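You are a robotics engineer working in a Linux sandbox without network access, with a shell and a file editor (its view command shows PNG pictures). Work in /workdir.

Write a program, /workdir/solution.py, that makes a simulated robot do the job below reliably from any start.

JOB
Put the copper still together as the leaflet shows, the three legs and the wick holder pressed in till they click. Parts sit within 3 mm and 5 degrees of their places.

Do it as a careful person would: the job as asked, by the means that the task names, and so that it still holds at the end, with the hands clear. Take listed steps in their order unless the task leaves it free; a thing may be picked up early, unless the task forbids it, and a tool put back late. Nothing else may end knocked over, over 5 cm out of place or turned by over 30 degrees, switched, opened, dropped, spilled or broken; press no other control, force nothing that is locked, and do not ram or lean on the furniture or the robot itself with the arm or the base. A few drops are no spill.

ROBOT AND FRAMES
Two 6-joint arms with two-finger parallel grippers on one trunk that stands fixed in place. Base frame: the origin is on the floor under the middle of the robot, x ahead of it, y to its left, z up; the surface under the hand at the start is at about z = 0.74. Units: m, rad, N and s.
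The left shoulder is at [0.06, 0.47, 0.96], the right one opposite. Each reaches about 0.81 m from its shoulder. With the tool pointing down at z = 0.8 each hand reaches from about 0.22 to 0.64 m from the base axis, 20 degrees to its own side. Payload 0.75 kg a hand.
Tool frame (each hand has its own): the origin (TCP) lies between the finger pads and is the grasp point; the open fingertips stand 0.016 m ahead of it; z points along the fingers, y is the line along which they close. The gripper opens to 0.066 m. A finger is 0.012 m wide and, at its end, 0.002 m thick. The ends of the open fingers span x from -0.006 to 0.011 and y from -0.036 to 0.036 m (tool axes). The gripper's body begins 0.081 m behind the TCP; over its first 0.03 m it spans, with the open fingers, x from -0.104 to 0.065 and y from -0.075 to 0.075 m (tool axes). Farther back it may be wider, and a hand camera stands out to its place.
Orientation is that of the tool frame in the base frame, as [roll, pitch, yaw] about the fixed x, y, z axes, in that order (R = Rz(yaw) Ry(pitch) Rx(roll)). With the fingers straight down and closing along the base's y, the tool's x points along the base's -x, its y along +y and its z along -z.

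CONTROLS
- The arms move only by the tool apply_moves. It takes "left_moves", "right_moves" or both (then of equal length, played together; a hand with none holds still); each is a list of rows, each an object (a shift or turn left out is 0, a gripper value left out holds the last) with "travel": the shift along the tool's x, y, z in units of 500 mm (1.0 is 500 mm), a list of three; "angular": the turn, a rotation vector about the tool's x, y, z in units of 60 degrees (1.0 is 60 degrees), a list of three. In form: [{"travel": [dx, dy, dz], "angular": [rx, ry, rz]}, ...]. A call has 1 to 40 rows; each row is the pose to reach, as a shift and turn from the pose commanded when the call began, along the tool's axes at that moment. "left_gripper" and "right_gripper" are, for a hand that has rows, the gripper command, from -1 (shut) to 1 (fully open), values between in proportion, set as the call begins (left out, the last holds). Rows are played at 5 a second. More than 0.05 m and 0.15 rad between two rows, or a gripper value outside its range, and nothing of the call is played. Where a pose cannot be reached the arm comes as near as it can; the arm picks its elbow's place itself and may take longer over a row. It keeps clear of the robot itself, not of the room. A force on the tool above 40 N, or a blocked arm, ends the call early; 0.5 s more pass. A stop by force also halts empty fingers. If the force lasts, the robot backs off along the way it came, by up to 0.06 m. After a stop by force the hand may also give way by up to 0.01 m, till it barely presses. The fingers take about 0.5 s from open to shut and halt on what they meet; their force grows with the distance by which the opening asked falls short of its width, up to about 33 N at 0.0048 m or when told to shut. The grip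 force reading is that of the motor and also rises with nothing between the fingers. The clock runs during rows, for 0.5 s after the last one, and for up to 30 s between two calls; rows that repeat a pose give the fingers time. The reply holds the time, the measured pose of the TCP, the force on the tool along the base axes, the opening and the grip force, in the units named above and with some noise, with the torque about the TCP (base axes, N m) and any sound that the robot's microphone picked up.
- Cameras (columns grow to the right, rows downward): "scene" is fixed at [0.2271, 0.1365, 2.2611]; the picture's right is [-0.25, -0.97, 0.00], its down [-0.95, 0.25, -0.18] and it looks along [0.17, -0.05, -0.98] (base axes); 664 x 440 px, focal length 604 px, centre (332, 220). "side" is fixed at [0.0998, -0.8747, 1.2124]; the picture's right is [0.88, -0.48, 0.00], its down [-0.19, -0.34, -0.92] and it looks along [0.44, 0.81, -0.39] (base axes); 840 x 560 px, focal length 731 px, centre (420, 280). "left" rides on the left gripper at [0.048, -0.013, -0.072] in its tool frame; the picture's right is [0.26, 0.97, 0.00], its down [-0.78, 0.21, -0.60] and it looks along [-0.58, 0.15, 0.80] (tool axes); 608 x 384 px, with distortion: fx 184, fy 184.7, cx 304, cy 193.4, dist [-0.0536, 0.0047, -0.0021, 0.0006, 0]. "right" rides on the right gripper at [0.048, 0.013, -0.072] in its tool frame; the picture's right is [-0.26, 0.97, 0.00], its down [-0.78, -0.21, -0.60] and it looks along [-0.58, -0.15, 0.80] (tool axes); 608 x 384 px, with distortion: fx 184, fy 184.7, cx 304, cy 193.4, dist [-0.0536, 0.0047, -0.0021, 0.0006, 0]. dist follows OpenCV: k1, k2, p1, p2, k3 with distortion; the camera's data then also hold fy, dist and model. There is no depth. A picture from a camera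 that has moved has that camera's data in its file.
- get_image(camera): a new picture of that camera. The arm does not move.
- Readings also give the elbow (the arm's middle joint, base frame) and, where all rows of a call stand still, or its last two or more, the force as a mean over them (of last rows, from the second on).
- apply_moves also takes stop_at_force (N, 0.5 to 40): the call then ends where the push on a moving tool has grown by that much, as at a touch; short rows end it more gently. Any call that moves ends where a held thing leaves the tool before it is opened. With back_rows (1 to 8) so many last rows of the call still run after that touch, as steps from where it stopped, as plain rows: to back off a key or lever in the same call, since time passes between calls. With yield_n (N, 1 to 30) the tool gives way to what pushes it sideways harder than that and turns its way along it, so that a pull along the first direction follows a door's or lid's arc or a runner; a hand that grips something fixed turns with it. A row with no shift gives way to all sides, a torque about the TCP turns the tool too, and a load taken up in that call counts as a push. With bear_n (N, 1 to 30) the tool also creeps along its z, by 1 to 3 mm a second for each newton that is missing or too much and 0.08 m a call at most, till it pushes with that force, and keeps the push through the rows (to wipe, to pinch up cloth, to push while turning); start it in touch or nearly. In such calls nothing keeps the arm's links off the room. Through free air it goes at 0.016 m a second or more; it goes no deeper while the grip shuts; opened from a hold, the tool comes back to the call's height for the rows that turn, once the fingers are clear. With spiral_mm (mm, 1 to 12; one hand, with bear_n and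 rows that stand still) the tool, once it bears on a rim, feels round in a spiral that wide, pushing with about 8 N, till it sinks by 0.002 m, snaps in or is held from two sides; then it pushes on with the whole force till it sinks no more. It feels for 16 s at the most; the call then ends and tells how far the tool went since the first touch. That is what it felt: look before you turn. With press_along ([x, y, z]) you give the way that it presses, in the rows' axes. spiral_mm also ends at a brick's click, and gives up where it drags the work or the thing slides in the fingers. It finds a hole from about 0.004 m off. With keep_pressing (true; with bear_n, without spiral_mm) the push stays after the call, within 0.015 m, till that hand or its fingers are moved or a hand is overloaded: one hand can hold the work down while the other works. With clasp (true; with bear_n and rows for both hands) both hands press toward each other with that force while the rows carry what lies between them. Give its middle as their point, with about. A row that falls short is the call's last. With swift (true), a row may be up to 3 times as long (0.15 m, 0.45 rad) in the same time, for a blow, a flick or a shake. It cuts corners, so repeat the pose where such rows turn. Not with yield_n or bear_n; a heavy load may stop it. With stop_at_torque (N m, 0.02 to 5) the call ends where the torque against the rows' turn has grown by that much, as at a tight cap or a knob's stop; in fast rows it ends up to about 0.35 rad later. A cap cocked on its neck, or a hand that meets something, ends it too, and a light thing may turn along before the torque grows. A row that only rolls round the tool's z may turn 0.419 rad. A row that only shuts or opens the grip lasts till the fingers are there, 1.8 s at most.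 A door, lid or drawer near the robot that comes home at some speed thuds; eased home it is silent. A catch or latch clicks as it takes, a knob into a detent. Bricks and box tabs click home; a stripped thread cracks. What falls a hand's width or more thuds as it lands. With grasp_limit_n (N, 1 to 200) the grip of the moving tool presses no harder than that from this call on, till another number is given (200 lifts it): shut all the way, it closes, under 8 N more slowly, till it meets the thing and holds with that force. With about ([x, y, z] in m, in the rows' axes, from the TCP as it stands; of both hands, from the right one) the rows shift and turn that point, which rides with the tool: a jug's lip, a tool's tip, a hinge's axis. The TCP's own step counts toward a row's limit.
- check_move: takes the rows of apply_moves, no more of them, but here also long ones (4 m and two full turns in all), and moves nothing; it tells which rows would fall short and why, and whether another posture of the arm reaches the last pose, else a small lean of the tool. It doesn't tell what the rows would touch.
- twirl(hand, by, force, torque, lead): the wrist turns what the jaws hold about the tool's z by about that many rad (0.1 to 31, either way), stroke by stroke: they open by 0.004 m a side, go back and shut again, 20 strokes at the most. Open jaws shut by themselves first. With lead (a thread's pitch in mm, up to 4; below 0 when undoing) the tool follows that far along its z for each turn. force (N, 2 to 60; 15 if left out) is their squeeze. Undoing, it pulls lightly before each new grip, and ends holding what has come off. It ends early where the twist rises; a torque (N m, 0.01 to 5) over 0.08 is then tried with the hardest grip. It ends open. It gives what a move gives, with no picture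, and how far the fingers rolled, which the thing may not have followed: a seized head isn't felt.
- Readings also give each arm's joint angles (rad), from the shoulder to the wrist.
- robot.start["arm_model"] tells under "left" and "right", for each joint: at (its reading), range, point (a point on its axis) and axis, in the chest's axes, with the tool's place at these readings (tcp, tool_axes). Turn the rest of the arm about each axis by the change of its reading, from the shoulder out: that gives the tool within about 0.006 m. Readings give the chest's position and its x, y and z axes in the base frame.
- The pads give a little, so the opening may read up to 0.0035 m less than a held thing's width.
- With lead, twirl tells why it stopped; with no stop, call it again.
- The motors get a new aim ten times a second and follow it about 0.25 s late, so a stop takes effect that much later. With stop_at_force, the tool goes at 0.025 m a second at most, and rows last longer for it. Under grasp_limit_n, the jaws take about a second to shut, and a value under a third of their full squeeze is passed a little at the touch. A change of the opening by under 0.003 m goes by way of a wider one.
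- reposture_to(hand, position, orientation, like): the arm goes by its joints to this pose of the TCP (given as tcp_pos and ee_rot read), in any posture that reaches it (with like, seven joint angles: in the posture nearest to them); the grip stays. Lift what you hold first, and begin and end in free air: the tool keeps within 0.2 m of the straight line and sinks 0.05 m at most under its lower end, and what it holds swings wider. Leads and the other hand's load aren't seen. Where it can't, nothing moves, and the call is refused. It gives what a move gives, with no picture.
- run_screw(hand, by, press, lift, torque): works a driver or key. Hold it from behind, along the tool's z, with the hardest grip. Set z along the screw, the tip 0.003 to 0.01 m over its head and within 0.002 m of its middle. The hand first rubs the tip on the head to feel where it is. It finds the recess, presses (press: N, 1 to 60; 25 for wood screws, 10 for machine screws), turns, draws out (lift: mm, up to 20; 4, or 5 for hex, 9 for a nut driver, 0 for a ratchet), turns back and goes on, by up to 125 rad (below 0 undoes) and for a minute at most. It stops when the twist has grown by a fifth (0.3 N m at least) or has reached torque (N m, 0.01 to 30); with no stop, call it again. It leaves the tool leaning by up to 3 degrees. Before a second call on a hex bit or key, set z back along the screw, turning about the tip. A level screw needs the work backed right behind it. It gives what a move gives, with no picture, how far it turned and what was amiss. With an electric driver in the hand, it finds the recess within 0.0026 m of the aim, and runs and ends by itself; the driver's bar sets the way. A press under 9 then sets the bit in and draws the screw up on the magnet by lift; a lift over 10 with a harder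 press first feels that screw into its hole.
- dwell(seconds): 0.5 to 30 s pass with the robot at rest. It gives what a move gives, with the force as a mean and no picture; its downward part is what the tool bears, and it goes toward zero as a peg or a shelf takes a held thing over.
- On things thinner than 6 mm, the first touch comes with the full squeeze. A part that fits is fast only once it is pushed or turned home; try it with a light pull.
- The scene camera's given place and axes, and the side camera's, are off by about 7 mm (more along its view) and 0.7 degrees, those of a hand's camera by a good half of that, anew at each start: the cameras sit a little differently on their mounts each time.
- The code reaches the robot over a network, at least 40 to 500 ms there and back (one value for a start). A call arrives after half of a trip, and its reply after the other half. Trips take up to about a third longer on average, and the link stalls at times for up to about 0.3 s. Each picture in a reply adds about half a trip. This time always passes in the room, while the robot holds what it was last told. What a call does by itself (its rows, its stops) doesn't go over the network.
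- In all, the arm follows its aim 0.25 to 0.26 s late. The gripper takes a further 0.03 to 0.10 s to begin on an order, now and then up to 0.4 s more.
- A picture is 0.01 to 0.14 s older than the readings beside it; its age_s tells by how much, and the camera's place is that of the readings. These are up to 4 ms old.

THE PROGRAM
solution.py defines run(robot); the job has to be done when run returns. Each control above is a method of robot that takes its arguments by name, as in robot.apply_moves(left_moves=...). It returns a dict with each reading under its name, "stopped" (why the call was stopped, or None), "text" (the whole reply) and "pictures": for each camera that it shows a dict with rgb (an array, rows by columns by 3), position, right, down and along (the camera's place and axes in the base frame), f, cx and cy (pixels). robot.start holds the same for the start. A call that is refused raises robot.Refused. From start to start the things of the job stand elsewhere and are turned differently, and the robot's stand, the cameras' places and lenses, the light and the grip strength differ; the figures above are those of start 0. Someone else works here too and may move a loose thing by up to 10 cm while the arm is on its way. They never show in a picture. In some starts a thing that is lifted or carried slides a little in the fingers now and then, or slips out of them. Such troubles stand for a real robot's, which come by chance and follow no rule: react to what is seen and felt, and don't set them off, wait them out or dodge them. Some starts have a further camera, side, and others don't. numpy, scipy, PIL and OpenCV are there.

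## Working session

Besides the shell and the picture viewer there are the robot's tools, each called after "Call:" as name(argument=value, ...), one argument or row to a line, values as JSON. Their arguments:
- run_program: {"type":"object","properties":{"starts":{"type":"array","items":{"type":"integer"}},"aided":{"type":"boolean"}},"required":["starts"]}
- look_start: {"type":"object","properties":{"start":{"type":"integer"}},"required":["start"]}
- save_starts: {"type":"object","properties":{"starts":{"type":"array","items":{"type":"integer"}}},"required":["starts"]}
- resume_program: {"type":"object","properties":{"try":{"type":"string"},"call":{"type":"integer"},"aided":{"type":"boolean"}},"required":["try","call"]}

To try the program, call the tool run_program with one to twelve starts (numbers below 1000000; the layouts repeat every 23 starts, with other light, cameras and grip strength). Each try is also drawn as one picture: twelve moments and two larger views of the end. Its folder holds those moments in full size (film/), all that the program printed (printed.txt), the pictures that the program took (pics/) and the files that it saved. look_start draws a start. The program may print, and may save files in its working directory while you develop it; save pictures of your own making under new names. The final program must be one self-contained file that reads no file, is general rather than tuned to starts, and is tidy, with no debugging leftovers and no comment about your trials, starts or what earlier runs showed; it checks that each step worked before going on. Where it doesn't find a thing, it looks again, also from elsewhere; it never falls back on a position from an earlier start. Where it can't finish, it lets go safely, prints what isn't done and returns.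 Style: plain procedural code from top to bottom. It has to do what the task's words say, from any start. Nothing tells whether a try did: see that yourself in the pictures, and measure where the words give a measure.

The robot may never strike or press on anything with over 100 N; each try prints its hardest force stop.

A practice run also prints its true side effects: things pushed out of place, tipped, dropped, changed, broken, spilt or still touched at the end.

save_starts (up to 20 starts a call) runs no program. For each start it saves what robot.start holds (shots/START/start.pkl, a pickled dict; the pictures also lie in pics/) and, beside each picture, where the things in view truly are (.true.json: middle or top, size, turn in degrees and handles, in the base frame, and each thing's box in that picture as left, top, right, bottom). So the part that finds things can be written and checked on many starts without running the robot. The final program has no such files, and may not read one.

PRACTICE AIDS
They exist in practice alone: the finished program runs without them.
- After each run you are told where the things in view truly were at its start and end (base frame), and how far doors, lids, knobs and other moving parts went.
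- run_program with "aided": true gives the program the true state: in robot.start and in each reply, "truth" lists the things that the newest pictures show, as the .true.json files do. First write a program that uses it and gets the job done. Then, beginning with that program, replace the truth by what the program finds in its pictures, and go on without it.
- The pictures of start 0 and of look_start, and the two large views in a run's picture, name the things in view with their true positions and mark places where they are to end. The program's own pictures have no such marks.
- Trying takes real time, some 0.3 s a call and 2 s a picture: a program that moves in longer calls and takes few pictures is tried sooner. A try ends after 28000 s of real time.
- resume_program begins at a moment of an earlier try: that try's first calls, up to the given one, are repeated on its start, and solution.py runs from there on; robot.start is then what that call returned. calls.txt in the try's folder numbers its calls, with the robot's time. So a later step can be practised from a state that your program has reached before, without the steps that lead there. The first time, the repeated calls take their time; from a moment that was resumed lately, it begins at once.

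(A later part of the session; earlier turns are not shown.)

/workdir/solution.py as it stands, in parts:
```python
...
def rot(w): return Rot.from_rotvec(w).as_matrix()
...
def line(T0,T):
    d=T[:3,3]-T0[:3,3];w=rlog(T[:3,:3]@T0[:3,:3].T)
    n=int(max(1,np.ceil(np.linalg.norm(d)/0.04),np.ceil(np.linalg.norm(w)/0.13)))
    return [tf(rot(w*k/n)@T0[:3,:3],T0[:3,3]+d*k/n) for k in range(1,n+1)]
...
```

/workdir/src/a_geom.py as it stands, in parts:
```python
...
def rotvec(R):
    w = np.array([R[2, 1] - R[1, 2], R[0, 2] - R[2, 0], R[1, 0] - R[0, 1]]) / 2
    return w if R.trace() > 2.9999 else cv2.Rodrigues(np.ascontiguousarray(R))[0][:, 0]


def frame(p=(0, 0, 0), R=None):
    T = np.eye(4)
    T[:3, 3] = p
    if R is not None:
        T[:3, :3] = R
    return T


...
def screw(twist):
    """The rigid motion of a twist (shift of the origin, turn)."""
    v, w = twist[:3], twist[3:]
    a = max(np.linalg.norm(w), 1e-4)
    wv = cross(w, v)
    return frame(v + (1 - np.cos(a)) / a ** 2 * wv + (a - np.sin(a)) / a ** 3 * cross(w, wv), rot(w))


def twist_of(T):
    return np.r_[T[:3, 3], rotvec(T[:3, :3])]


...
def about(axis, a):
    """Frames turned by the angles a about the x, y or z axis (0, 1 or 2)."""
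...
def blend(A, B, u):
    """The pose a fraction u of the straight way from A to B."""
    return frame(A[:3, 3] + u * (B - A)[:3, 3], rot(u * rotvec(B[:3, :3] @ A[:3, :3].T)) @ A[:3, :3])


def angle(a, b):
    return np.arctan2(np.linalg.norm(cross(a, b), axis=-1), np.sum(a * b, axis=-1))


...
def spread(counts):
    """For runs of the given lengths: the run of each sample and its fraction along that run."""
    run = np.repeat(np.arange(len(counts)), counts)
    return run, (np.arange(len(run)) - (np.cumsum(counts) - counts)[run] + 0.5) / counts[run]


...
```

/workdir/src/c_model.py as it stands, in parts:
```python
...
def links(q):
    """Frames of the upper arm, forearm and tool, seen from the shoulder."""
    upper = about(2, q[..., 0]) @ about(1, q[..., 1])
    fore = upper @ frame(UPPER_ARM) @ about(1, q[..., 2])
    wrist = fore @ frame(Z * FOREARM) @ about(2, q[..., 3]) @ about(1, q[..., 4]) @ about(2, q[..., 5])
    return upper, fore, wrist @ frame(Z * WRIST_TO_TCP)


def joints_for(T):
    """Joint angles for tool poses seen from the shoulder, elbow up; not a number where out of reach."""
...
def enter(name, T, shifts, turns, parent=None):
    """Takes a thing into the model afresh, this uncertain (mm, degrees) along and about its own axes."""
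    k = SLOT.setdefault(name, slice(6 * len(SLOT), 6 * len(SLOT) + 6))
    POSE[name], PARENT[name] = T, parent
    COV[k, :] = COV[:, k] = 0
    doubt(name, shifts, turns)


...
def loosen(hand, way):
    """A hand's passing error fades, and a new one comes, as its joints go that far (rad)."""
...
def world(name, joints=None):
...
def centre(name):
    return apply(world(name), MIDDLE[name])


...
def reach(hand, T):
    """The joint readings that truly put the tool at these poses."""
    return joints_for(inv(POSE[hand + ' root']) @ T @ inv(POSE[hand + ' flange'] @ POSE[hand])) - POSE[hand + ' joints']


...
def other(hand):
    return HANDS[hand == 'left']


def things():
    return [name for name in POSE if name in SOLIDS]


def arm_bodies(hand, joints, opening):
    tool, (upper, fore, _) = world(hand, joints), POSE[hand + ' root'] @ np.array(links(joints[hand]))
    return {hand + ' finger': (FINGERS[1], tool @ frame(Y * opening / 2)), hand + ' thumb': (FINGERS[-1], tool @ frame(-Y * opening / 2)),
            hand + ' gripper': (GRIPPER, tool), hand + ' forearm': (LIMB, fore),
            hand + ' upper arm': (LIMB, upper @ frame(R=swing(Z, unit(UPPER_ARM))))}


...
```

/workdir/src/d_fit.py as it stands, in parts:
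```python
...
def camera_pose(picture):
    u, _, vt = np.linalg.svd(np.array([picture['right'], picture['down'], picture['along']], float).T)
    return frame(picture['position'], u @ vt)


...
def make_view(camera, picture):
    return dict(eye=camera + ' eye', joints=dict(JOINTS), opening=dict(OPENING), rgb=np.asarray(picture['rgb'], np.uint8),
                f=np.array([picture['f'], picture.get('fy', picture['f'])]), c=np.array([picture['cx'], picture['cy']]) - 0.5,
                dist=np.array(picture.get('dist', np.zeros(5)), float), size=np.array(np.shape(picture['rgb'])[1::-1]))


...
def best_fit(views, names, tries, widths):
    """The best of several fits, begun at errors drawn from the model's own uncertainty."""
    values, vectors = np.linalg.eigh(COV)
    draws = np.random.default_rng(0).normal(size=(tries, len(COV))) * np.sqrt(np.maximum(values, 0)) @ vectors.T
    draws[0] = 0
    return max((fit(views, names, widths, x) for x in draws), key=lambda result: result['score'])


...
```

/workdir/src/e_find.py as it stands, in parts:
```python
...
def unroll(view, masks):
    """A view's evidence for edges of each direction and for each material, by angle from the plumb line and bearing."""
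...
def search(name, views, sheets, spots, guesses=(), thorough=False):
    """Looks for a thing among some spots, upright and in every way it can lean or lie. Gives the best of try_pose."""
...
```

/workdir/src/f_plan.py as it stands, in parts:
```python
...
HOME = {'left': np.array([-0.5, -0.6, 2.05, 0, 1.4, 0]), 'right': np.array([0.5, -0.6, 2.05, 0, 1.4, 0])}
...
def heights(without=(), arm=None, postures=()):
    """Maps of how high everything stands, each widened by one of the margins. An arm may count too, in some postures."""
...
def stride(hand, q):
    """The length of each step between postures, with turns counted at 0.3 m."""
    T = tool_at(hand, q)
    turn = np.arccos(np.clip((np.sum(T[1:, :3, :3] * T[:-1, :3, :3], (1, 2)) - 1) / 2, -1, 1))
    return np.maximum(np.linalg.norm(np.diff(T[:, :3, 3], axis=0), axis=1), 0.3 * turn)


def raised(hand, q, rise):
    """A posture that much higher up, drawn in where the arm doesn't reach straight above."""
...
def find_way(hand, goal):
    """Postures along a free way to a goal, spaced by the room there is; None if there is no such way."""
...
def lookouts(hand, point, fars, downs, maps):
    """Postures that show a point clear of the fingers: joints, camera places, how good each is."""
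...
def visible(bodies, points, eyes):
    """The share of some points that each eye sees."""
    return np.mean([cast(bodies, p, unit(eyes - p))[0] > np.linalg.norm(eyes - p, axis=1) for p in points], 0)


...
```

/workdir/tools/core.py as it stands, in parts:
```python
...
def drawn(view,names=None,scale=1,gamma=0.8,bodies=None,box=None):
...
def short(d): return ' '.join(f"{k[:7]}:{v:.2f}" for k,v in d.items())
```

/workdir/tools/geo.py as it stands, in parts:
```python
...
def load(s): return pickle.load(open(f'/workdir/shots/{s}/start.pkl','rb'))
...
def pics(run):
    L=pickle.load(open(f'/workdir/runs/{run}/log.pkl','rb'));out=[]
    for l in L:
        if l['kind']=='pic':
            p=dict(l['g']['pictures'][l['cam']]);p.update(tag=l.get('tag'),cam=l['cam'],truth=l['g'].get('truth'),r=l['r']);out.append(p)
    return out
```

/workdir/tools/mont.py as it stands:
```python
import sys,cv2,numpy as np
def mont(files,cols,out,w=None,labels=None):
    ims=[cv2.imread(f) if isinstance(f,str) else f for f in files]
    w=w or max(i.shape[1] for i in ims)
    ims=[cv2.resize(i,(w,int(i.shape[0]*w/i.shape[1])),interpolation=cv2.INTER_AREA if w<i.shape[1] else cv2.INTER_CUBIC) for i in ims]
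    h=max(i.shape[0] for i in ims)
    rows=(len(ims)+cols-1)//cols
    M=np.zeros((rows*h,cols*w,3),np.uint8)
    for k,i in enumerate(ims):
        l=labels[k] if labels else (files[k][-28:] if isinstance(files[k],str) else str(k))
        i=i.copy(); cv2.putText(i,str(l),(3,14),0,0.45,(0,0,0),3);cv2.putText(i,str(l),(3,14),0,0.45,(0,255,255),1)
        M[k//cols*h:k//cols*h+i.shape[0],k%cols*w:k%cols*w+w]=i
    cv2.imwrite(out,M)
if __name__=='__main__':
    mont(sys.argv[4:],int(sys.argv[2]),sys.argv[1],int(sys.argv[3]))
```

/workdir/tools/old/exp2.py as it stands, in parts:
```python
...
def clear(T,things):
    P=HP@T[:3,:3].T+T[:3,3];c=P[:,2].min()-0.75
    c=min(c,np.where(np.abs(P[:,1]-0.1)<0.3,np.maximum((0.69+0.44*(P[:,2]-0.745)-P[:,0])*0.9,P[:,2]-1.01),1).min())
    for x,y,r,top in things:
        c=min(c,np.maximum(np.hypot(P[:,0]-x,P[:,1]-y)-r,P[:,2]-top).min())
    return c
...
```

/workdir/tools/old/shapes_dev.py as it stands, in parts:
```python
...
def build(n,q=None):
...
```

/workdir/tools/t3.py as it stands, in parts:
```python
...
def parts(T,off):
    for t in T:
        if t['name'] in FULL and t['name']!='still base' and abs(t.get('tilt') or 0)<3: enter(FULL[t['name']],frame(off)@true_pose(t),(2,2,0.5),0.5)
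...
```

View /workdir/v/a.png

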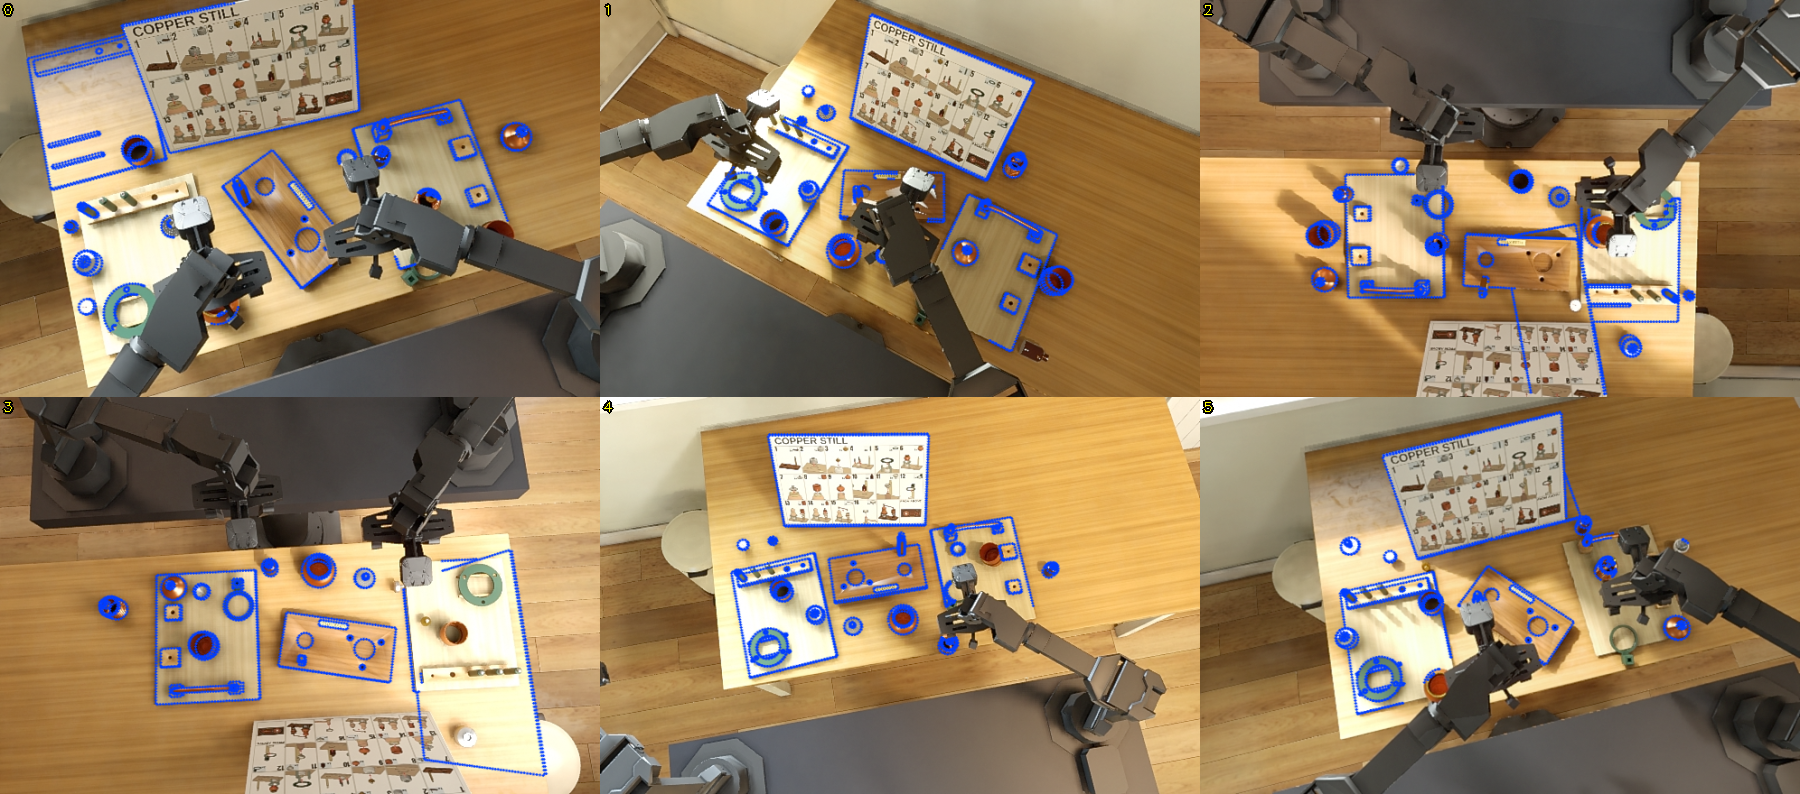

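```bash
cd /workdir; export OPENBLAS_NUM_THREADS=1
cat > src/g_move.py <<'E'


# ---------------------------------------------------------------- moving the arms
# Friction leaves each joint behind its aim by a band, on the side it came from. AHEAD is how far the aims lead.

BAND = np.array([2.5, 17, 5, 3.5, 4, 6]) * 1e-3
MOUNT = {'left': frame((0.0483, -0.0128, -0.0727), rot((-0.5437, -0.4187, 1.2642))),
         'right': frame((0.0482, 0.0129, -0.0724), rot((-0.4481, -0.5824, 1.7593)))}
AHEAD, BIAS, READ = {}, {}, {}


def note(reply):
    """Takes in the readings of a reply."""
    for hand in HANDS:
        roll, pitch, yaw = reply[hand + '_ee_rot']
        READ[hand] = frame(reply[hand + '_tcp_pos']) @ about(2, yaw) @ about(1, pitch) @ about(0, roll)
        q = joints_for(inv(SHOULDER[hand]) @ READ[hand] @ screw(BIAS[hand]))
        if np.isnan(q).any():
            q = np.delete(reply[hand + '_joint angles'], 2) * ([-1, 1, 1, -1, 1, -1] if hand == 'left' else 1)
        loosen(hand, np.abs(q - JOINTS.get(hand, q)).max()) if np.abs(q - JOINTS.get(hand, q)).max() > 0.004 else None
        JOINTS[hand], OPENING[hand] = q, reply[hand + '_opening']
    return reply


def send(robot, hand, aims, **options):
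    """Plays rows through some joint aims. Afterwards AHEAD holds how far the last aim leads."""
    for k in range(0, len(aims), 40):
        start = links(aims[k - 1] if k else JOINTS[hand] + AHEAD[hand])[2]
        rows = [dict(travel=(D[:3, 3] / 0.5).tolist(), angular=(rotvec(D[:3, :3]) / (60 * DEG)).tolist())
                for D in inv(start) @ links(np.array(aims[k:k + 40]))[2]]
        reply = note(robot.apply_moves(**{hand + '_moves': rows}, **options))
        AHEAD[hand] = aims[k + len(rows) - 1] - JOINTS[hand]
        if reply['stopped']:
            AHEAD[hand] = np.clip(AHEAD[hand], -BAND, BAND)
            break
    return reply


def follow(robot, hand, postures, touching=False, **options):
    """Takes an arm through some postures, first taking up the slack of the joints that turn back."""
    postures = np.vstack([JOINTS[hand], postures])
    if not np.isfinite(postures).all():
        return dict(stopped='out of reach', text='')
    side, aims = np.sign(AHEAD[hand]), []
    for k in range(1, len(postures)):
        change = postures[min(k + 2, len(postures) - 1)] - postures[k - 1]
        side = np.where(np.abs(change) > 0.0005, np.sign(change), side)
        if k == 1 and np.any(np.abs(side * BAND - AHEAD[hand]) > BAND / 2):
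            aims.append(postures[0] + side * BAND)
        aims.append(postures[k] + side * BAND)
    aims = np.vstack([JOINTS[hand] + AHEAD[hand], aims])
    step, u = spread(np.ceil(stride(hand, aims) / 0.042 + 1e-6).astype(int))
    aims = aims[step] + (u + 0.5 / np.bincount(step)[step])[:, None] * np.diff(aims, axis=0)[step]
    reply = send(robot, hand, [*aims, aims[-1]], **options)
    if not touching:
        AHEAD[hand] = side * BAND
    return reply


def glide(robot, hand, T, step=0.008, **options):
    """Takes the tool along a straight line."""
    start = world(hand)
    count = int(max(np.linalg.norm((T - start)[:3, 3]), 0.15 * np.linalg.norm(rotvec(inv(start)[:3, :3] @ T[:3, :3]))) / step) + 1
    return follow(robot, hand, reach(hand, np.array([blend(start, T, (k + 1) / count) for k in range(count)])), **options)


def travel(robot, hand, goal):
    """Takes an arm to a posture round whatever is in the way, sending the other arm home if need be."""
    way = find_way(hand, goal)
    if way is None and np.abs(JOINTS[other(hand)] - HOME[other(hand)]).max() > 0.1:
        aside = find_way(other(hand), HOME[other(hand)])
        if aside is not None:
            follow(robot, other(hand), aside)
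            way = find_way(hand, goal)
    return way is not None and not follow(robot, hand, way)['stopped']


def grip(robot, hand, opening, **options):
    """Sets the fingers while the arm holds still."""
    return send(robot, hand, [JOINTS[hand] + AHEAD[hand]] * 4, **{hand + '_gripper': float(np.clip(opening / 0.033 - 1, -1, 1))}, **options)


# ---------------------------------------------------------------- looking

def snap(robot, camera):
    """A new view. A hand's picture also gives that hand's pose more finely than the readings do."""
    picture = robot.get_image(camera=camera)['pictures'][camera]
    if camera in HANDS:
        T = camera_pose(picture) @ inv(MOUNT[camera])
        BIAS[camera] = 0.5 * (BIAS[camera] + twist_of(inv(READ[camera]) @ T))
        q = joints_for(inv(SHOULDER[camera]) @ T)
        JOINTS[camera] = q if np.isfinite(q).all() else JOINTS[camera]
    elif camera + ' eye' not in POSE:
        enter(camera + ' eye', camera_pose(picture), (5, 5, 8), 0.6)
    return make_view(camera, picture)


def look(robot, cameras, tries=1, widths=(6, 3)):
    """Takes pictures and brings the model into line with them."""
    views = [snap(robot, camera) for camera in cameras]
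    return dict(accept(best_fit(views, things(), tries, widths)), views=views)


def look_at(robot, hand, point, fars=(0.17, 0.22, 0.28), downs=(20, 35, 50), unlike=()):
    """Brings a hand's camera where it sees a point well, from another side than some given eyes."""
    q, eyes, merit = lookouts(hand, point, fars, downs, heights((), other(hand), [JOINTS[other(hand)]]))
    if len(q):
        near = [name for name in things() if name in PARTS and np.linalg.norm(centre(name) - point) < 0.02]
        bodies = [(SOLIDS[name], world(name)) for name in things() if name not in near and PARENT[name] != hand]
        bodies += arm_bodies(other(hand), JOINTS, OPENING[other(hand)]).values()
        merit += 4 * visible(bodies, point + 0.012 * np.array([Z, X, -X, Y, -Y]), eyes) - 6 * np.linalg.norm(eyes - point, axis=1)
        for eye in unlike:
            merit += 2.5 * np.minimum(angle(eyes - point, eye - point), 0.7)
    return any(travel(robot, hand, q[k]) for k in np.argsort(-merit)[:3])


def begin(robot):
    """Sets up the model with what is known of any such robot, and finds each hand's camera by its fingers."""
    for hand in HANDS:
        enter(hand + ' root', SHOULDER[hand], (5, 2, 1.5), (0.3, 0.6, 0.1))
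        enter(hand + ' joints', np.zeros(6), (12, 8, 8), (1.8, 1.5, 2.2), hand + ' root')
        enter(hand + ' flange', EYE, 1, 0.4, hand + ' joints')
        enter(hand, EYE, 0.4, 0.09, hand + ' flange')
        enter(hand + ' eye', MOUNT[hand], (3, 3, 4.5), 0.3, hand)
        AHEAD[hand], BIAS[hand] = np.zeros(6), np.zeros(6)
    note(robot.start)
    for hand in HANDS:
        lifted = np.r_[JOINTS[hand][:1], HOME[hand][1:]]
        aside = HOME[hand] * [-1.2, 1, 1, 1, 1, 1]
        follow(robot, hand, [raised(hand, JOINTS[hand], 0.05), lifted, aside], **{hand + '_gripper': 1})


def survey(robot):
    """Finds the fixed things from above, then looks over the bench with each hand and finds the parts."""
    views = [snap(robot, 'scene')]
    sheets = [unroll(views[0], ())]
    for name in ('base', *FURNITURE):
        enter(name, search(name, views, sheets, BENCH)[2], (4, 4, 0.2), (0.05, 0.05, 1.5))
    accept(fit(views, things(), (5, 3)))
    for hand, side in zip(HANDS, (1, -1)):
        eyes = []
        for x, y in ((0.45, 0.2), (0.62, 0.2), (0.72, 0.4), (0.52, 0.44), (0.33, 0.44), (0.32, 0.14), (0.46, 0.02)):
            if look_at(robot, hand, np.array([x, side * y, TABLE + 0.03]), (0.27, 0.32), (10, 25, 40), eyes[-1:]):
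                view = snap(robot, hand)
                if len(eyes) < 2:
                    accept(best_fit([view], [hand + ' finger', hand + ' thumb'], 8, (14, 8, 5, 3)))
                accept(best_fit([view], things(), *((14, (24, 14, 8, 5, 3)) if len(eyes) < 2 else (3, (10, 6, 3)))))
                views.append(view)
                eyes.append(world(hand + ' eye')[:3, 3])
        travel(robot, hand, HOME[hand])
    return views
E
cat > src/h_job.py <<'E'


def run(robot):
    begin(robot)
    survey(robot)
    look(robot, ['scene'])
E
cat > tools/devtail.py <<'E'


# ---- DEV
import ctypes, pickle, time, os, sys, traceback
_c = ctypes.CDLL(None); _c.mallopt(-3, 1 << 25); _c.mallopt(-1, 1 << 26)
cv2.setNumThreads(1)
np.set_printoptions(precision=1, suppress=True, linewidth=200)
DEV = dict(n=0, pic=0, t0=time.time(), clock=0, truth=None)
def trace(*a):
    with open('trace.txt', 'a') as f: print(f"[{DEV['n']} p{DEV['pic']} {DEV['clock']:.0f}s]", *a, file=f)
def dump(*item):
    with open('log.pkl', 'ab') as f: pickle.dump(item, f)
def state():
    return dict(POSE=dict(POSE), PARENT=dict(PARENT), SLOT=dict(SLOT), COV=COV[:6 * len(SLOT), :6 * len(SLOT)].copy(), JOINTS=dict(JOINTS), OPENING=dict(OPENING), AHEAD=dict(AHEAD), BIAS=dict(BIAS))
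class Spy:
    def __init__(s, r): s.r = r; s.start = r.start; s.Refused = r.Refused
    def __getattr__(s, k):
        def f(**a):
            g = getattr(s.r, k)(**a); DEV['n'] += 1; DEV['clock'] = g.get('clock', DEV['clock']); DEV['truth'] = g.get('truth') or DEV['truth']
            if k != 'get_image':
                dump('call', DEV['n'], k, a, {x: y for x, y in g.items() if x != 'pictures'})
                extra = [l for l in g['text'].split('\n') if not l.startswith(('left_', 'right_', 'clock', 'chest', 'left joints', 'right joints'))]
                if extra or g['stopped']: trace('REPLY', g['stopped'], extra)
            return g
        return f
_snap, _accept, _follow, _run = snap, accept, follow, run
def snap(robot, camera):
    v = _snap(robot, camera); DEV['pic'] += 1; v['id'] = DEV['pic']
    cv2.imwrite(f"v{v['id']:03d}.png", v['rgb'][..., ::-1], [cv2.IMWRITE_PNG_COMPRESSION, 1])
    dump('view', DEV['n'], {k: x for k, x in v.items() if k != 'rgb'}, state(), DEV['truth']); return v
def accept(result, *a, **k):
    r = _accept(result, *a, **k); dump('fit', DEV['n'], DEV['pic'], dict(POSE), dict(PARENT), r['match'], r['count']); return r
def follow(robot, hand, postures, *a, **k):
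    q0, a0 = JOINTS[hand], AHEAD[hand]; r = _follow(robot, hand, postures, *a, **k)
    dump('follow', DEV['n'], hand, q0, a0, np.array(postures), JOINTS[hand], a, k); return r
def run(robot):
    try: _run(Spy(robot))
    except BaseException: print(traceback.format_exc()[-900:])
    dump('end', DEV['n'], state())
    import resource; print(f"calls {DEV['n']} pics {DEV['pic']} cpu {time.process_time():.0f} wall {time.time() - DEV['t0']:.0f} mem {resource.getrusage(0).ru_maxrss >> 10}")
E
cat > tools/build.sh <<'E'
#!/bin/bash
# build.sh [final] : concatenates src/[a-h]_*.py into solution.py (dev build adds tools/devtail.py and an optional extra file)
cd /workdir
if [ "$1" = final ]; then cat src/[a-h]_*.py | grep -v '^ *trace(' > solution.py
else (echo "import os; os.environ['OPENBLAS_NUM_THREADS']='1'"; cat src/[a-h]_*.py $1 tools/devtail.py) > solution.py; fi
python3 -m py_compile solution.py && wc -l solution.py
E
chmod +x tools/build.sh; tools/build.sh; time python3 -c "import solution"
```

```text
1359 solution.py
real	0m2.570s
user	0m2.012s
sys	0m0.556s
```

Call:
run_program(
  starts=[8,14],
  aided=true,
)

```text
start 8: the program ran to its end; ended at 111 s after 34 calls; force stops 0; side effects: none; picture: runs/010_start8/film.png
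truly, at the start (base frame, m): still base middle [0.473, 0.013, 0.827], turned 22.0 degrees; spirit burner middle [0.492, 0.426, 0.767], turned -86.0 degrees; pot ring middle [0.375, 0.362, 0.759], turned -90.0 degrees; copper pot middle [0.341, 0.192, 0.783], turned -3.0 degrees; herb grid middle [0.524, 0.245, 0.761], turned -95.0 degrees; herb column middle [0.696, 0.278, 0.763], turned -18.0 degrees; onion head middle [0.506, -0.512, 0.766], turned 125.0 degrees; catch bottle middle [0.541, -0.212, 0.778], turned -16.0 degrees; porcelain funnel middle [0.555, -0.143, 0.758], turned -143.0 degrees; cooler bracket middle [0.296, -0.226, 0.761], turned 24.0 degrees; cooling pot middle [0.31, -0.37, 0.787], turned -118.0 degrees; cooling coil middle [0.418, -0.269, 0.792], turned 83.0 degrees; swan neck pipe middle [0.595, -0.305, 0.787], turned -90.0 degrees; thermometer middle [0.407, 0.445, 0.751], turned -88.0 degrees; wick holder middle [0.579, 0.449, 0.754], turned -142.0 degrees; stand leg middle [0.59, 0.395, 0.793], turned -90.0 degrees
truly, at the end (base frame, m): still base middle [0.473, 0.013, 0.827], turned 22.0 degrees; spirit burner middle [0.492, 0.426, 0.767], turned -86.0 degrees; pot ring middle [0.375, 0.362, 0.759], turned -90.0 degrees; copper pot middle [0.341, 0.192, 0.783], turned -3.0 degrees; herb grid middle [0.524, 0.245, 0.761], turned -95.0 degrees; herb column middle [0.696, 0.278, 0.763], turned -18.0 degrees; onion head middle [0.506, -0.512, 0.766], turned 125.0 degrees; catch bottle middle [0.541, -0.212, 0.778], turned -16.0 degrees; porcelain funnel middle [0.555, -0.143, 0.758], turned -143.0 degrees; cooler bracket middle [0.296, -0.226, 0.761], turned 24.0 degrees; cooling pot middle [0.31, -0.37, 0.787], turned -118.0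 degrees; cooling coil middle [0.418, -0.269, 0.792], turned 83.0 degrees; swan neck pipe middle [0.595, -0.305, 0.787], turned -90.0 degrees; thermometer middle [0.407, 0.445, 0.751], turned -88.0 degrees; wick holder middle [0.579, 0.449, 0.754], turned -142.0 degrees; stand leg middle [0.59, 0.395, 0.793], turned -90.0 degrees
calls 34 pics 16 cpu 29 wall 87 mem 261

start 14: the program ran to its end; ended at 100 s after 34 calls; force stops 0; side effects: none; picture: runs/010_start14/film.png
truly, at the start (base frame, m): still base middle [0.527, -0.003, 0.827], turned 115.0 degrees; spirit burner middle [0.435, 0.199, 0.767], turned 160.0 degrees; pot ring middle [0.355, 0.36, 0.759], turned -90.0 degrees; copper pot middle [0.335, 0.036, 0.775], turned 162.0 degrees; herb grid middle [0.673, 0.291, 0.753], turned 80.0 degrees; herb column middle [0.317, 0.228, 0.771], turned 76.0 degrees; onion head middle [0.468, -0.238, 0.774], turned 126.0 degrees; catch bottle middle [0.326, -0.477, 0.758], turned 3.0 degrees; porcelain funnel middle [0.369, -0.058, 0.758], turned 91.0 degrees; cooler bracket middle [0.311, -0.208, 0.764], turned 87.0 degrees; cooling pot middle [0.497, -0.458, 0.779], turned 50.0 degrees; cooling coil middle [0.748, -0.259, 0.784], turned 176.0 degrees; swan neck pipe middle [0.595, -0.305, 0.787], turned -90.0 degrees; thermometer middle [0.705, 0.367, 0.751], turned 2.0 degrees; wick holder middle [0.613, 0.334, 0.754], turned -126.0 degrees; stand leg middle [0.57, 0.393, 0.793], turned -90.0 degrees
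truly, at the end (base frame, m): still base middle [0.527, -0.003, 0.827], turned 115.0 degrees; spirit burner middle [0.435, 0.199, 0.767], turned 160.0 degrees; pot ring middle [0.355, 0.36, 0.759], turned -90.0 degrees; copper pot middle [0.335, 0.036, 0.775], turned 162.0 degrees; herb grid middle [0.673, 0.291, 0.753], turned 80.0 degrees; herb column middle [0.317, 0.228, 0.771], turned 76.0 degrees; onion head middle [0.468, -0.238, 0.774], turned 126.0 degrees; catch bottle middle [0.326, -0.477, 0.758], turned 3.0 degrees; porcelain funnel middle [0.369, -0.058, 0.758], turned 91.0 degrees; cooler bracket middle [0.311, -0.208, 0.764], turned 87.0 degrees; cooling pot middle [0.497, -0.458, 0.779], turned 50.0 degrees; cooling coil middle [0.748, -0.259, 0.784], turned 176.0 degrees; swan neck pipe middle [0.595, -0.305, 0.787], turned -90.0 degrees; thermometer middle [0.705, 0.367, 0.751], turned 2.0 degrees; wick holder middle [0.613, 0.334, 0.754], turned -126.0 degrees; stand leg middle [0.57, 0.393, 0.793], turned -90.0 degrees
calls 34 pics 16 cpu 28 wall 82 mem 257
```

```bash
cd /workdir; export OPENBLAS_NUM_THREADS=1
cat >> tools/core.py <<'E'
def trace(*a): print(*a)
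def rundir(r): return sorted(glob.glob(f'/workdir/runs/{r}*' if '_' in r else f'/workdir/runs/*_start{r}'))[-1]
def readlog(r):
    d=rundir(r);L=[]
    with open(d+'/log.pkl','rb') as f:
        while 1:
            try: L.append(pickle.load(f))
            except Exception: break
    V={l[2]['id']:l for l in L if l[0]=='view'};F={l[2]:l for l in L if l[0]=='fit'}
    return dict(dir=d,L=L,V=V,F=F)
def restore(st):
    for k in ('POSE','PARENT','SLOT','JOINTS','OPENING','AHEAD','BIAS'): globals()[k].clear();globals()[k].update(st[k])
    n=len(st['COV']);COV[:]=0;COV[:n,:n]=st['COV']
def getview(R,i): return dict(R['V'][i][2],rgb=np.ascontiguousarray(cv2.imread(f"{R['dir']}/v{i:03d}.png")[...,::-1]))
def atpic(R,i,after=True):
    restore(R['V'][i][3]);k=[j for j in R['F'] if i<=j<=i+1]
    if after and k: POSE.clear();POSE.update(R['F'][min(k)][3]);PARENT.update(R['F'][min(k)][4])
    return getview(R,i)
E
cat > tools/v.py <<'E'
# v.py RUN[:name[:size_mm]] pics...  (a-b ranges; negative = before fit)
from core import *
a=sys.argv[1].split(':');R=readlog(a[0]);ims=[];lab=[]
ids=[j for x in sys.argv[2:] for j in (range(int(x.split('-')[0]),int(x.split('-')[1])+1) if '-' in x[1:] else [int(x)])]
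for i in ids:
    v=atpic(R,abs(i),i>0);lab.append(f"{i} {v['eye'][0]}")
    ims.append(drawn(v) if len(a)<2 else drawn(v,scale=400,box=(centre(a[1]),float(a[2] if len(a)>2 else 130)*MM)))
mont(ims,(3 if len(ims)>4 else 2) if len(a)<2 else 4,'v/a.png',608 if len(a)<2 else 400,lab)
E
python3 tools/v.py 8 1-15
python3 - <<'E'
import sys;sys.path.insert(0,'tools')
from core import *
for s in ('8','14'):
    R=readlog(s)
    for l in R['L']:
        if l[0]=='follow': print(l[2][0],len(l[5]),((l[6]-l[5][-1])*1000).round(),end=' |')
    print();print([short(l[5]) for l in R['F'].values()][-3:])
E
```

```text
l 3 [ 30. -14.  10. -34.  -4.  40.] |r 3 [-32. -24.   8.  33.   1. -36.] |l 15 [14. 29. -4. -5. 10.  7.] |l 8 [ -2.  11. -12.   5.  12.  -5.] |l 14 [  4.  18. -14. -25.  11.  20.] |l 18 [ -3. -16.   1.   7.  -4. -22.] |l 8 [ -6.  -4.   8.  18.   0. -13.] |l 20 [ 1. 12.  6. -4.  4. 11.] |l 14 [ -5.  10.  -8.  12.  -0. -11.] |l 19 [ 30. -11.  -7. -24.   6.  29.] |r 16 [-13.  30.  -6.   3.  14.  -6.] |r 11 [  4.  10. -16.  -7.  12.   6.] |r 14 [ -6.  15.  -9.  25.   7. -21.] |r 18 [  5. -16.  -0.  -8.  -3.  16.] |r 6 [ -6.  -6.  -3.   2.   1. -16.] |r 21 [-5. 21. -3.  3.  7. -8.] |r 7 [-8.  3.  1.  6. -1. -6.] |r 16 [ 15. -30.   6.  -7.  -2.  20.] |
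['base:0.52 leaflet:0.62 left tr:0.52 right t:0.64', 'base:0.70 leaflet:0.43 left tr:0.42 right t:0.68', 'base:0.72 leaflet:0.63 left tr:0.61 right t:0.63']
l 3 [ 24. -24.  10. -21.  -4.  30.] |r 3 [-37. -21.  21.  38. -11. -45.] |l 16 [ 10.  33. -11. -10.  11.   7.] |l 18 [  5.   6. -18.  -6.  13.   1.] |l 7 [ -0. -16.  37.  -6. -22.   1.] |l 14 [ -4.   0. -12.   2.   3.  -3.] |l 8 [  8. -18.   3.  -2.  -3.  12.] |l 21 [-3. 21. -2. -4. 10.  3.] |l 19 [  7.   6. -10.  -3.  -6.   6.] |l 20 [-10. -21.  -8.  -0.  17. -13.] |r 16 [ -6.  38. -18.   2.  12.  -4.] |r 18 [-7.  0.  7.  9.  3. -9.] |r 7 [  1. -15.  27.   4. -20.   5.] |r 14 [-2. -8.  4.  5.  8. -9.] |r 8 [ -2. -11.  -3.  -1.  -4.   3.] |r 21 [10. 18.  1. -5.  3.  3.] |r 14 [ -7.   0.  11.   5. -13.  -8.] |r 20 [ -2. -22.  -5.  -1.   7.  -0.] |
['base:0.56 left tr:0.82 right t:0.58', 'base:0.53 leaflet:0.79 left tr:0.50 right t:0.45', 'base:0.57 leaflet:0.74 left tr:0.49 right t:0.60']
```

View /workdir/v/a.png

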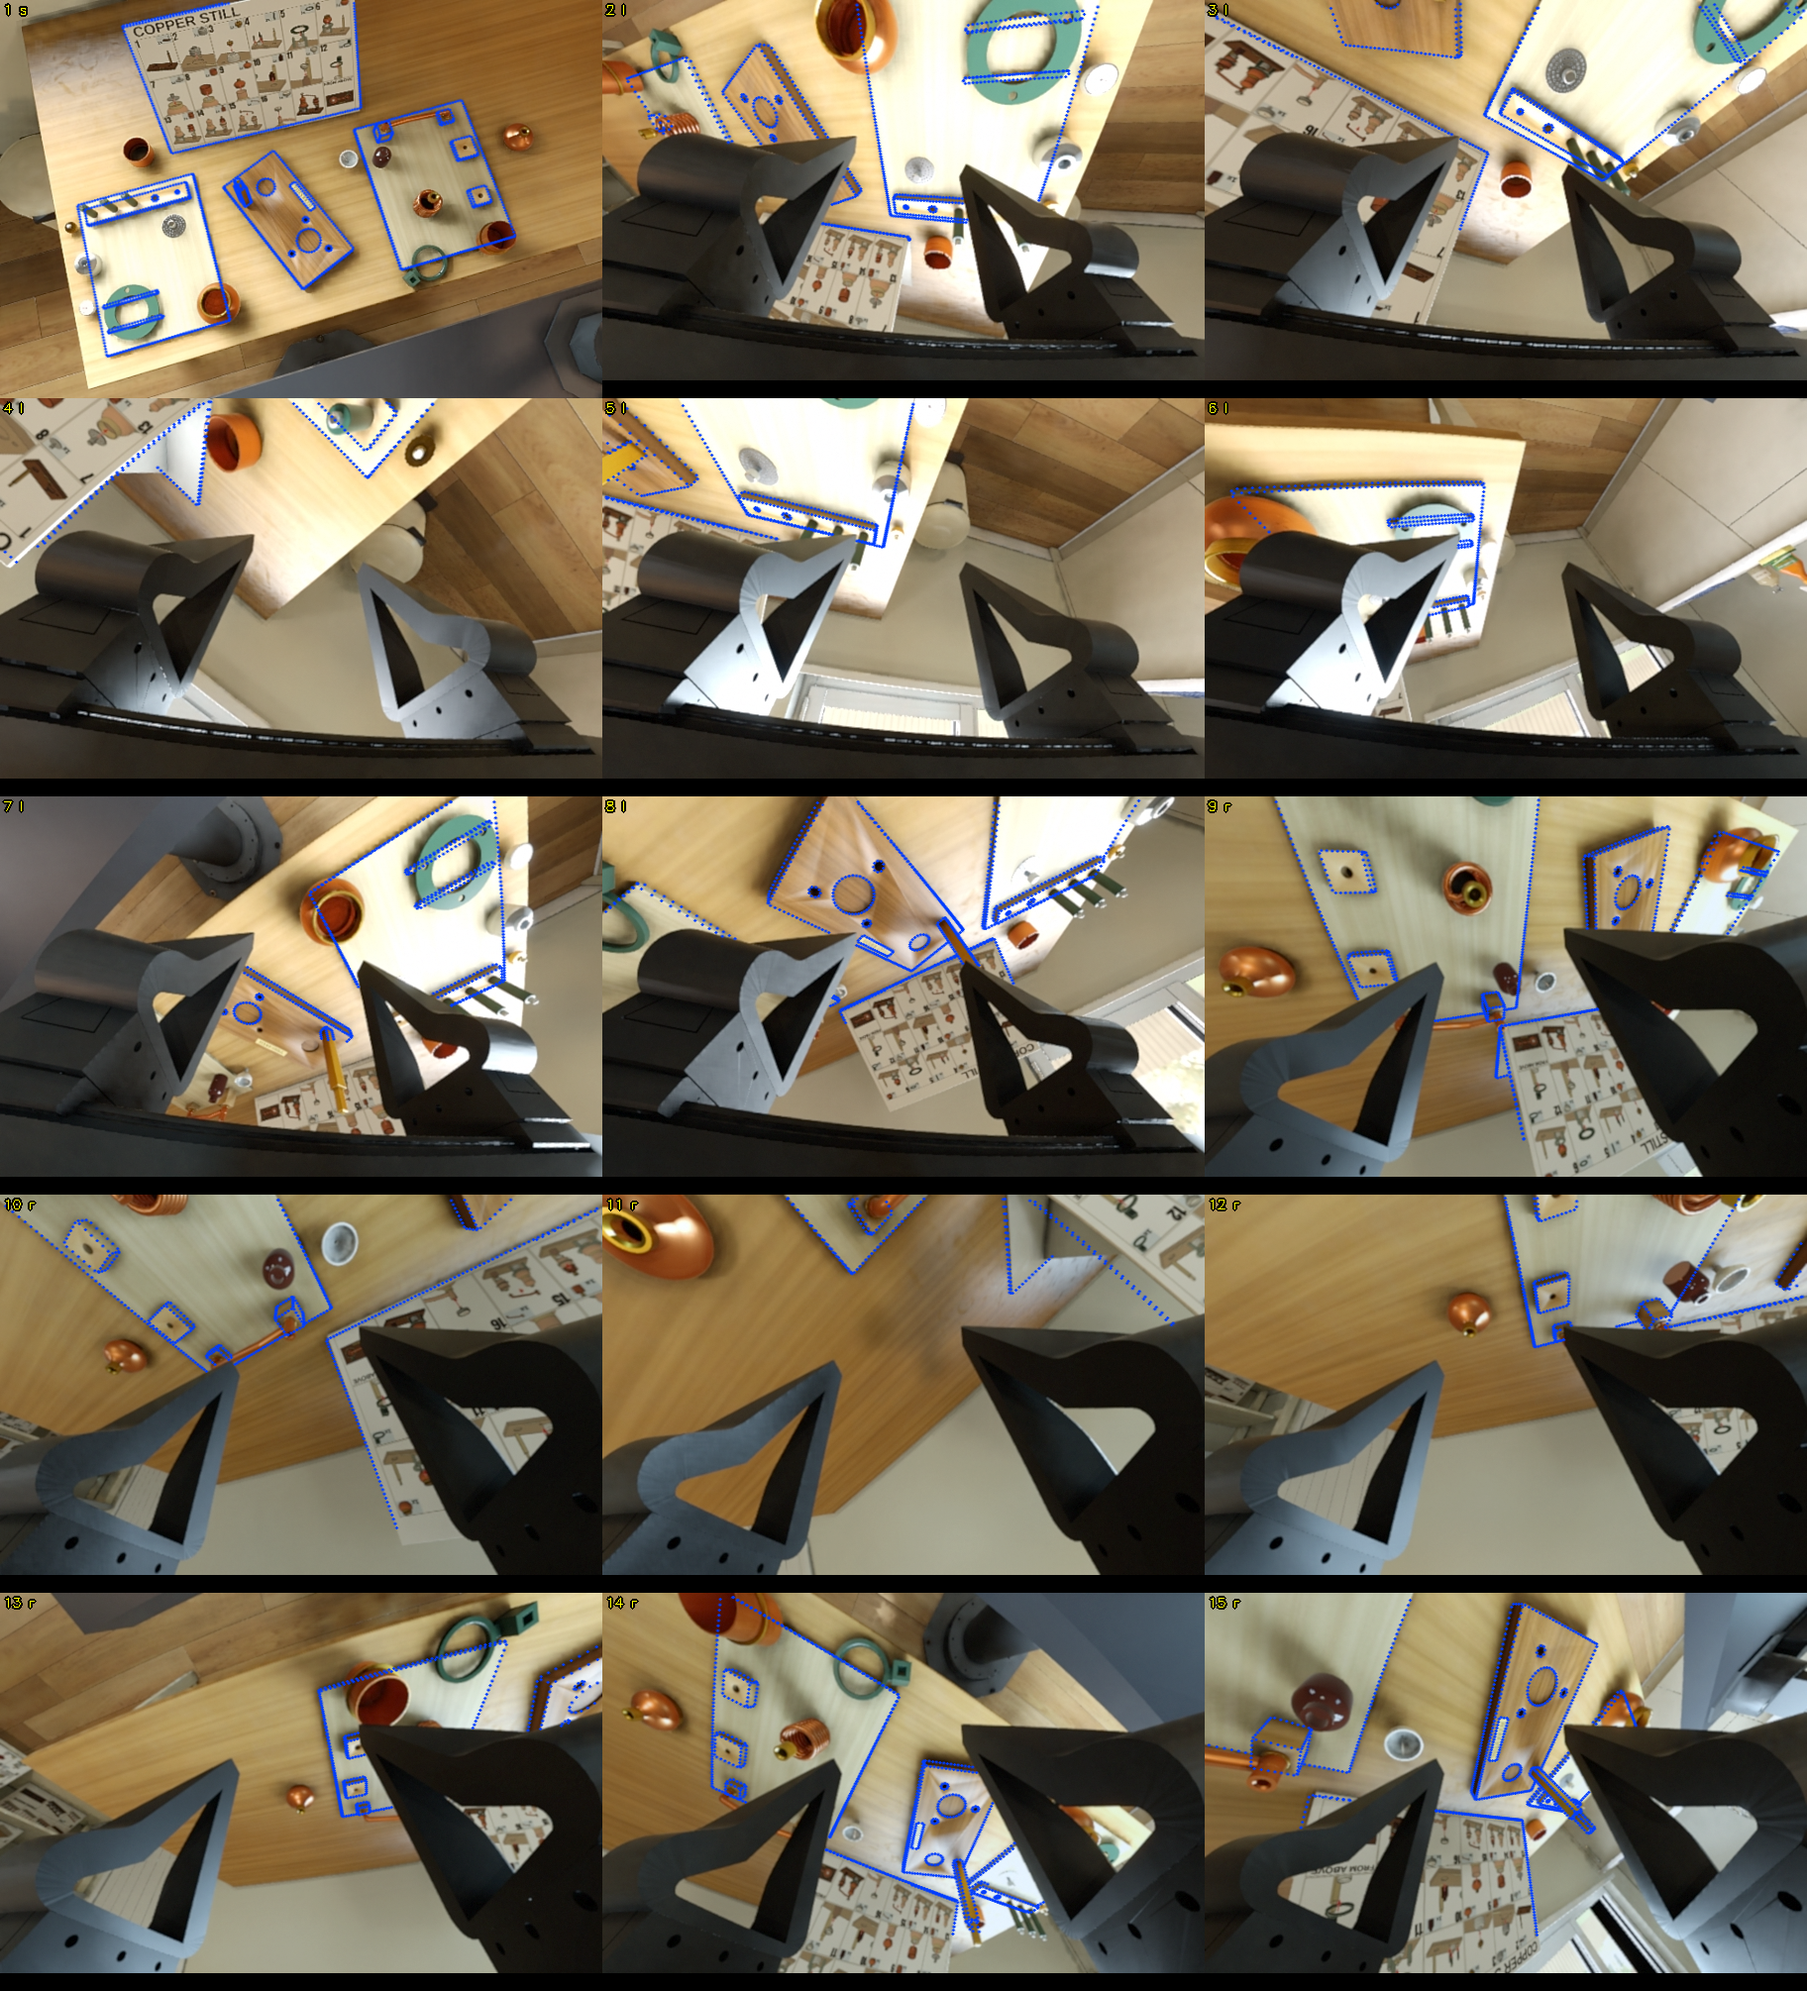

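```bash
cd /workdir; export OPENBLAS_NUM_THREADS=1
cat > tools/t9.py <<'E'
from core import *
from scipy.optimize import least_squares
def P(r,h): return frame(r[h+'_tcp_pos'],Rotation.from_euler('xyz',r[h+'_ee_rot']).as_matrix())
for s in sys.argv[1:]:
  R=readlog(s);r0=load(int(s))
  for h in HANDS:
    seq=[];prev=P(r0,h)
    for l in R['L']:
        if l[0]=='call' and h+'_moves' in l[3]:
            row=l[3][h+'_moves'][-1];D=frame(np.array(row['travel'])*0.5,rot(np.array(row['angular'])*60*DEG));seq.append((prev,D,P(l[4],h)));prev=seq[-1][2]
    def res(x,mode):
        C=seq[0][0]@screw(x);out=[]
        for M0,D,M1 in seq:
            if mode==0: C=C@D
            else:
                A=M0[:3,:3];C=frame(C[:3,3]+A@D[:3,3],(A@D[:3,:3]@A.T@C[:3,:3]) if mode==1 else C[:3,:3]@D[:3,:3])
            out.append(joints_for(inv(SHOULDER[h])@C)-joints_for(inv(SHOULDER[h])@M1))
        return np.array(out)*1000
    for mode in (0,1,2):
        o=least_squares(lambda x:np.nan_to_num(res(x,mode),nan=50).ravel(),np.zeros(6));print(s,h,mode,res(o.x,mode).std(0),o.x*1000)
        if mode==0 and s==sys.argv[1]: print(res(o.x,0).T.round(),'\n',np.diff([joints_for(inv(SHOULDER[h])@m) for m in [seq[0][0]]+[a[2] for a in seq]],axis=0).T)
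E
python3 tools/t9.py 8 14
```

```text
8 left 0 [ 4.47 13.62  5.19  6.06  4.35  6.49] [-0.39  1.24 -4.03 13.94 -3.84  2.19]
[[ -8.  -4.  -1.   2.  -4.   3.   2.   1.   8.]
 [  6.   6.  -0. -37. -18. -16.   4.  -3. -11.]
 [ -3. -10.  -7.   1.   3.   7.  -6.  -3.   2.]
 [ 10.  -5.   1.  -3.  12.   2.  -5.  -3.  -4.]
 [ -7.  -6.  -4. -10. -10.  -3.  -2.  -5.   5.]
 [-13.   8.   1.   4.  -3.   5.   3.  -0.  11.]] 
 [[ 1.52 -0.97 -0.2   0.63 -0.15 -0.82  0.01 -0.29  0.69]
 [-0.82  0.89  0.48 -0.21 -0.67 -0.25  0.67  0.4  -1.32]
 [ 0.75 -0.4  -0.85  0.56  0.86  0.27 -0.95 -0.52  1.01]
 [-0.03 -0.27  0.4  -0.58  0.5   0.53 -0.59  0.55 -0.53]
 [-0.24 -0.19  0.24 -0.59 -0.3   0.58  0.24 -0.01  0.04]
 [ 0.93  0.11 -0.92  0.77 -0.05 -0.95  0.97 -0.55  0.62]]
8 left 1 [ 6.34 15.83 13.36 16.16 18.86 18.28] [  0.55   5.33  18.92  -1.    34.73 -22.76]
8 left 2 [ 5.88 14.97 15.87  8.72 21.07 11.03] [-3.04  3.54 13.44 15.17  3.53 -1.2 ]
8 right 0 [ 3.54 12.42  4.07  4.34  3.42  4.34] [ -0.05  -0.19  -5.31 -14.82  -5.53  -0.58]
[[  7.   2.  -1.  -1.   0.   1.  -1.  -1.  -7.]
 [ 12.   5.   1. -33. -15.  -9.   2.  -1.  -6.]
 [ -4. -10.  -5.   0.   1.   4.  -3.  -5.   3.]
 [-10.   3.  -1.  -0.  -6.  -1.   1.   5.   2.]
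 [ -6.  -6.  -3.  -7.  -2.   2.  -3.  -8.   2.]
 [  8.  -7.  -0.  -2.  -1.  -2.  -3.  -5.  -7.]] 
 [[-1.56  0.97  0.21 -0.64  0.16  0.02  0.78 -0.39  0.03]
 [-1.04  0.9   0.45 -0.23 -0.67 -0.39  0.85  0.36 -1.28]
 [ 0.82 -0.4  -0.83  0.6   0.83  0.19 -0.9  -0.38  0.89]
 [ 0.03  0.27 -0.45  0.58 -0.51  0.04  0.03  0.52 -0.5 ]
 [-0.1  -0.19  0.29 -0.61 -0.26  0.47  0.34 -0.12  0.07]
 [-0.97 -0.11  0.95 -0.77  0.06 -0.03 -0.01 -0.67  0.62]]
8 right 1 [ 4.42 11.17 15.48  5.69 16.01 10.51] [  3.83  -3.13  16.01 -10.68  26.34  21.27]
8 right 2 [ 5.76 11.49 17.54  7.25 18.12  6.31] [  1.83  -1.98  12.25 -17.34   2.65   5.05]
14 left 0 [ 3.18 11.45  8.85  5.66  3.22  5.18] [ 0.28 -0.29 -3.38 10.76 -4.89  0.41]
14 left 1 [ 2.33 11.97  9.75  4.13 11.33  4.54] [ 0.39  0.71  8.05 14.52  8.14 -9.79]
14 left 2 [ 3.58 12.41 10.02  5.65 11.12  5.62] [-0.86  0.16  5.92 10.52 -4.85  2.8 ]
14 right 0 [ 3.11 11.19  6.13  6.31  4.42  6.17] [  0.86  -1.48  -6.06 -15.9   -4.41  -1.28]
14 right 1 [ 5.83  9.14  9.79 10.77 14.49 14.48] [  0.99  -1.34  10.47 -15.1   16.29  14.88]
14 right 2 [ 5.63 10.83 10.5   7.29 15.38  7.81] [ -0.65  -1.86   8.58 -17.29  -0.9   -0.89]
```

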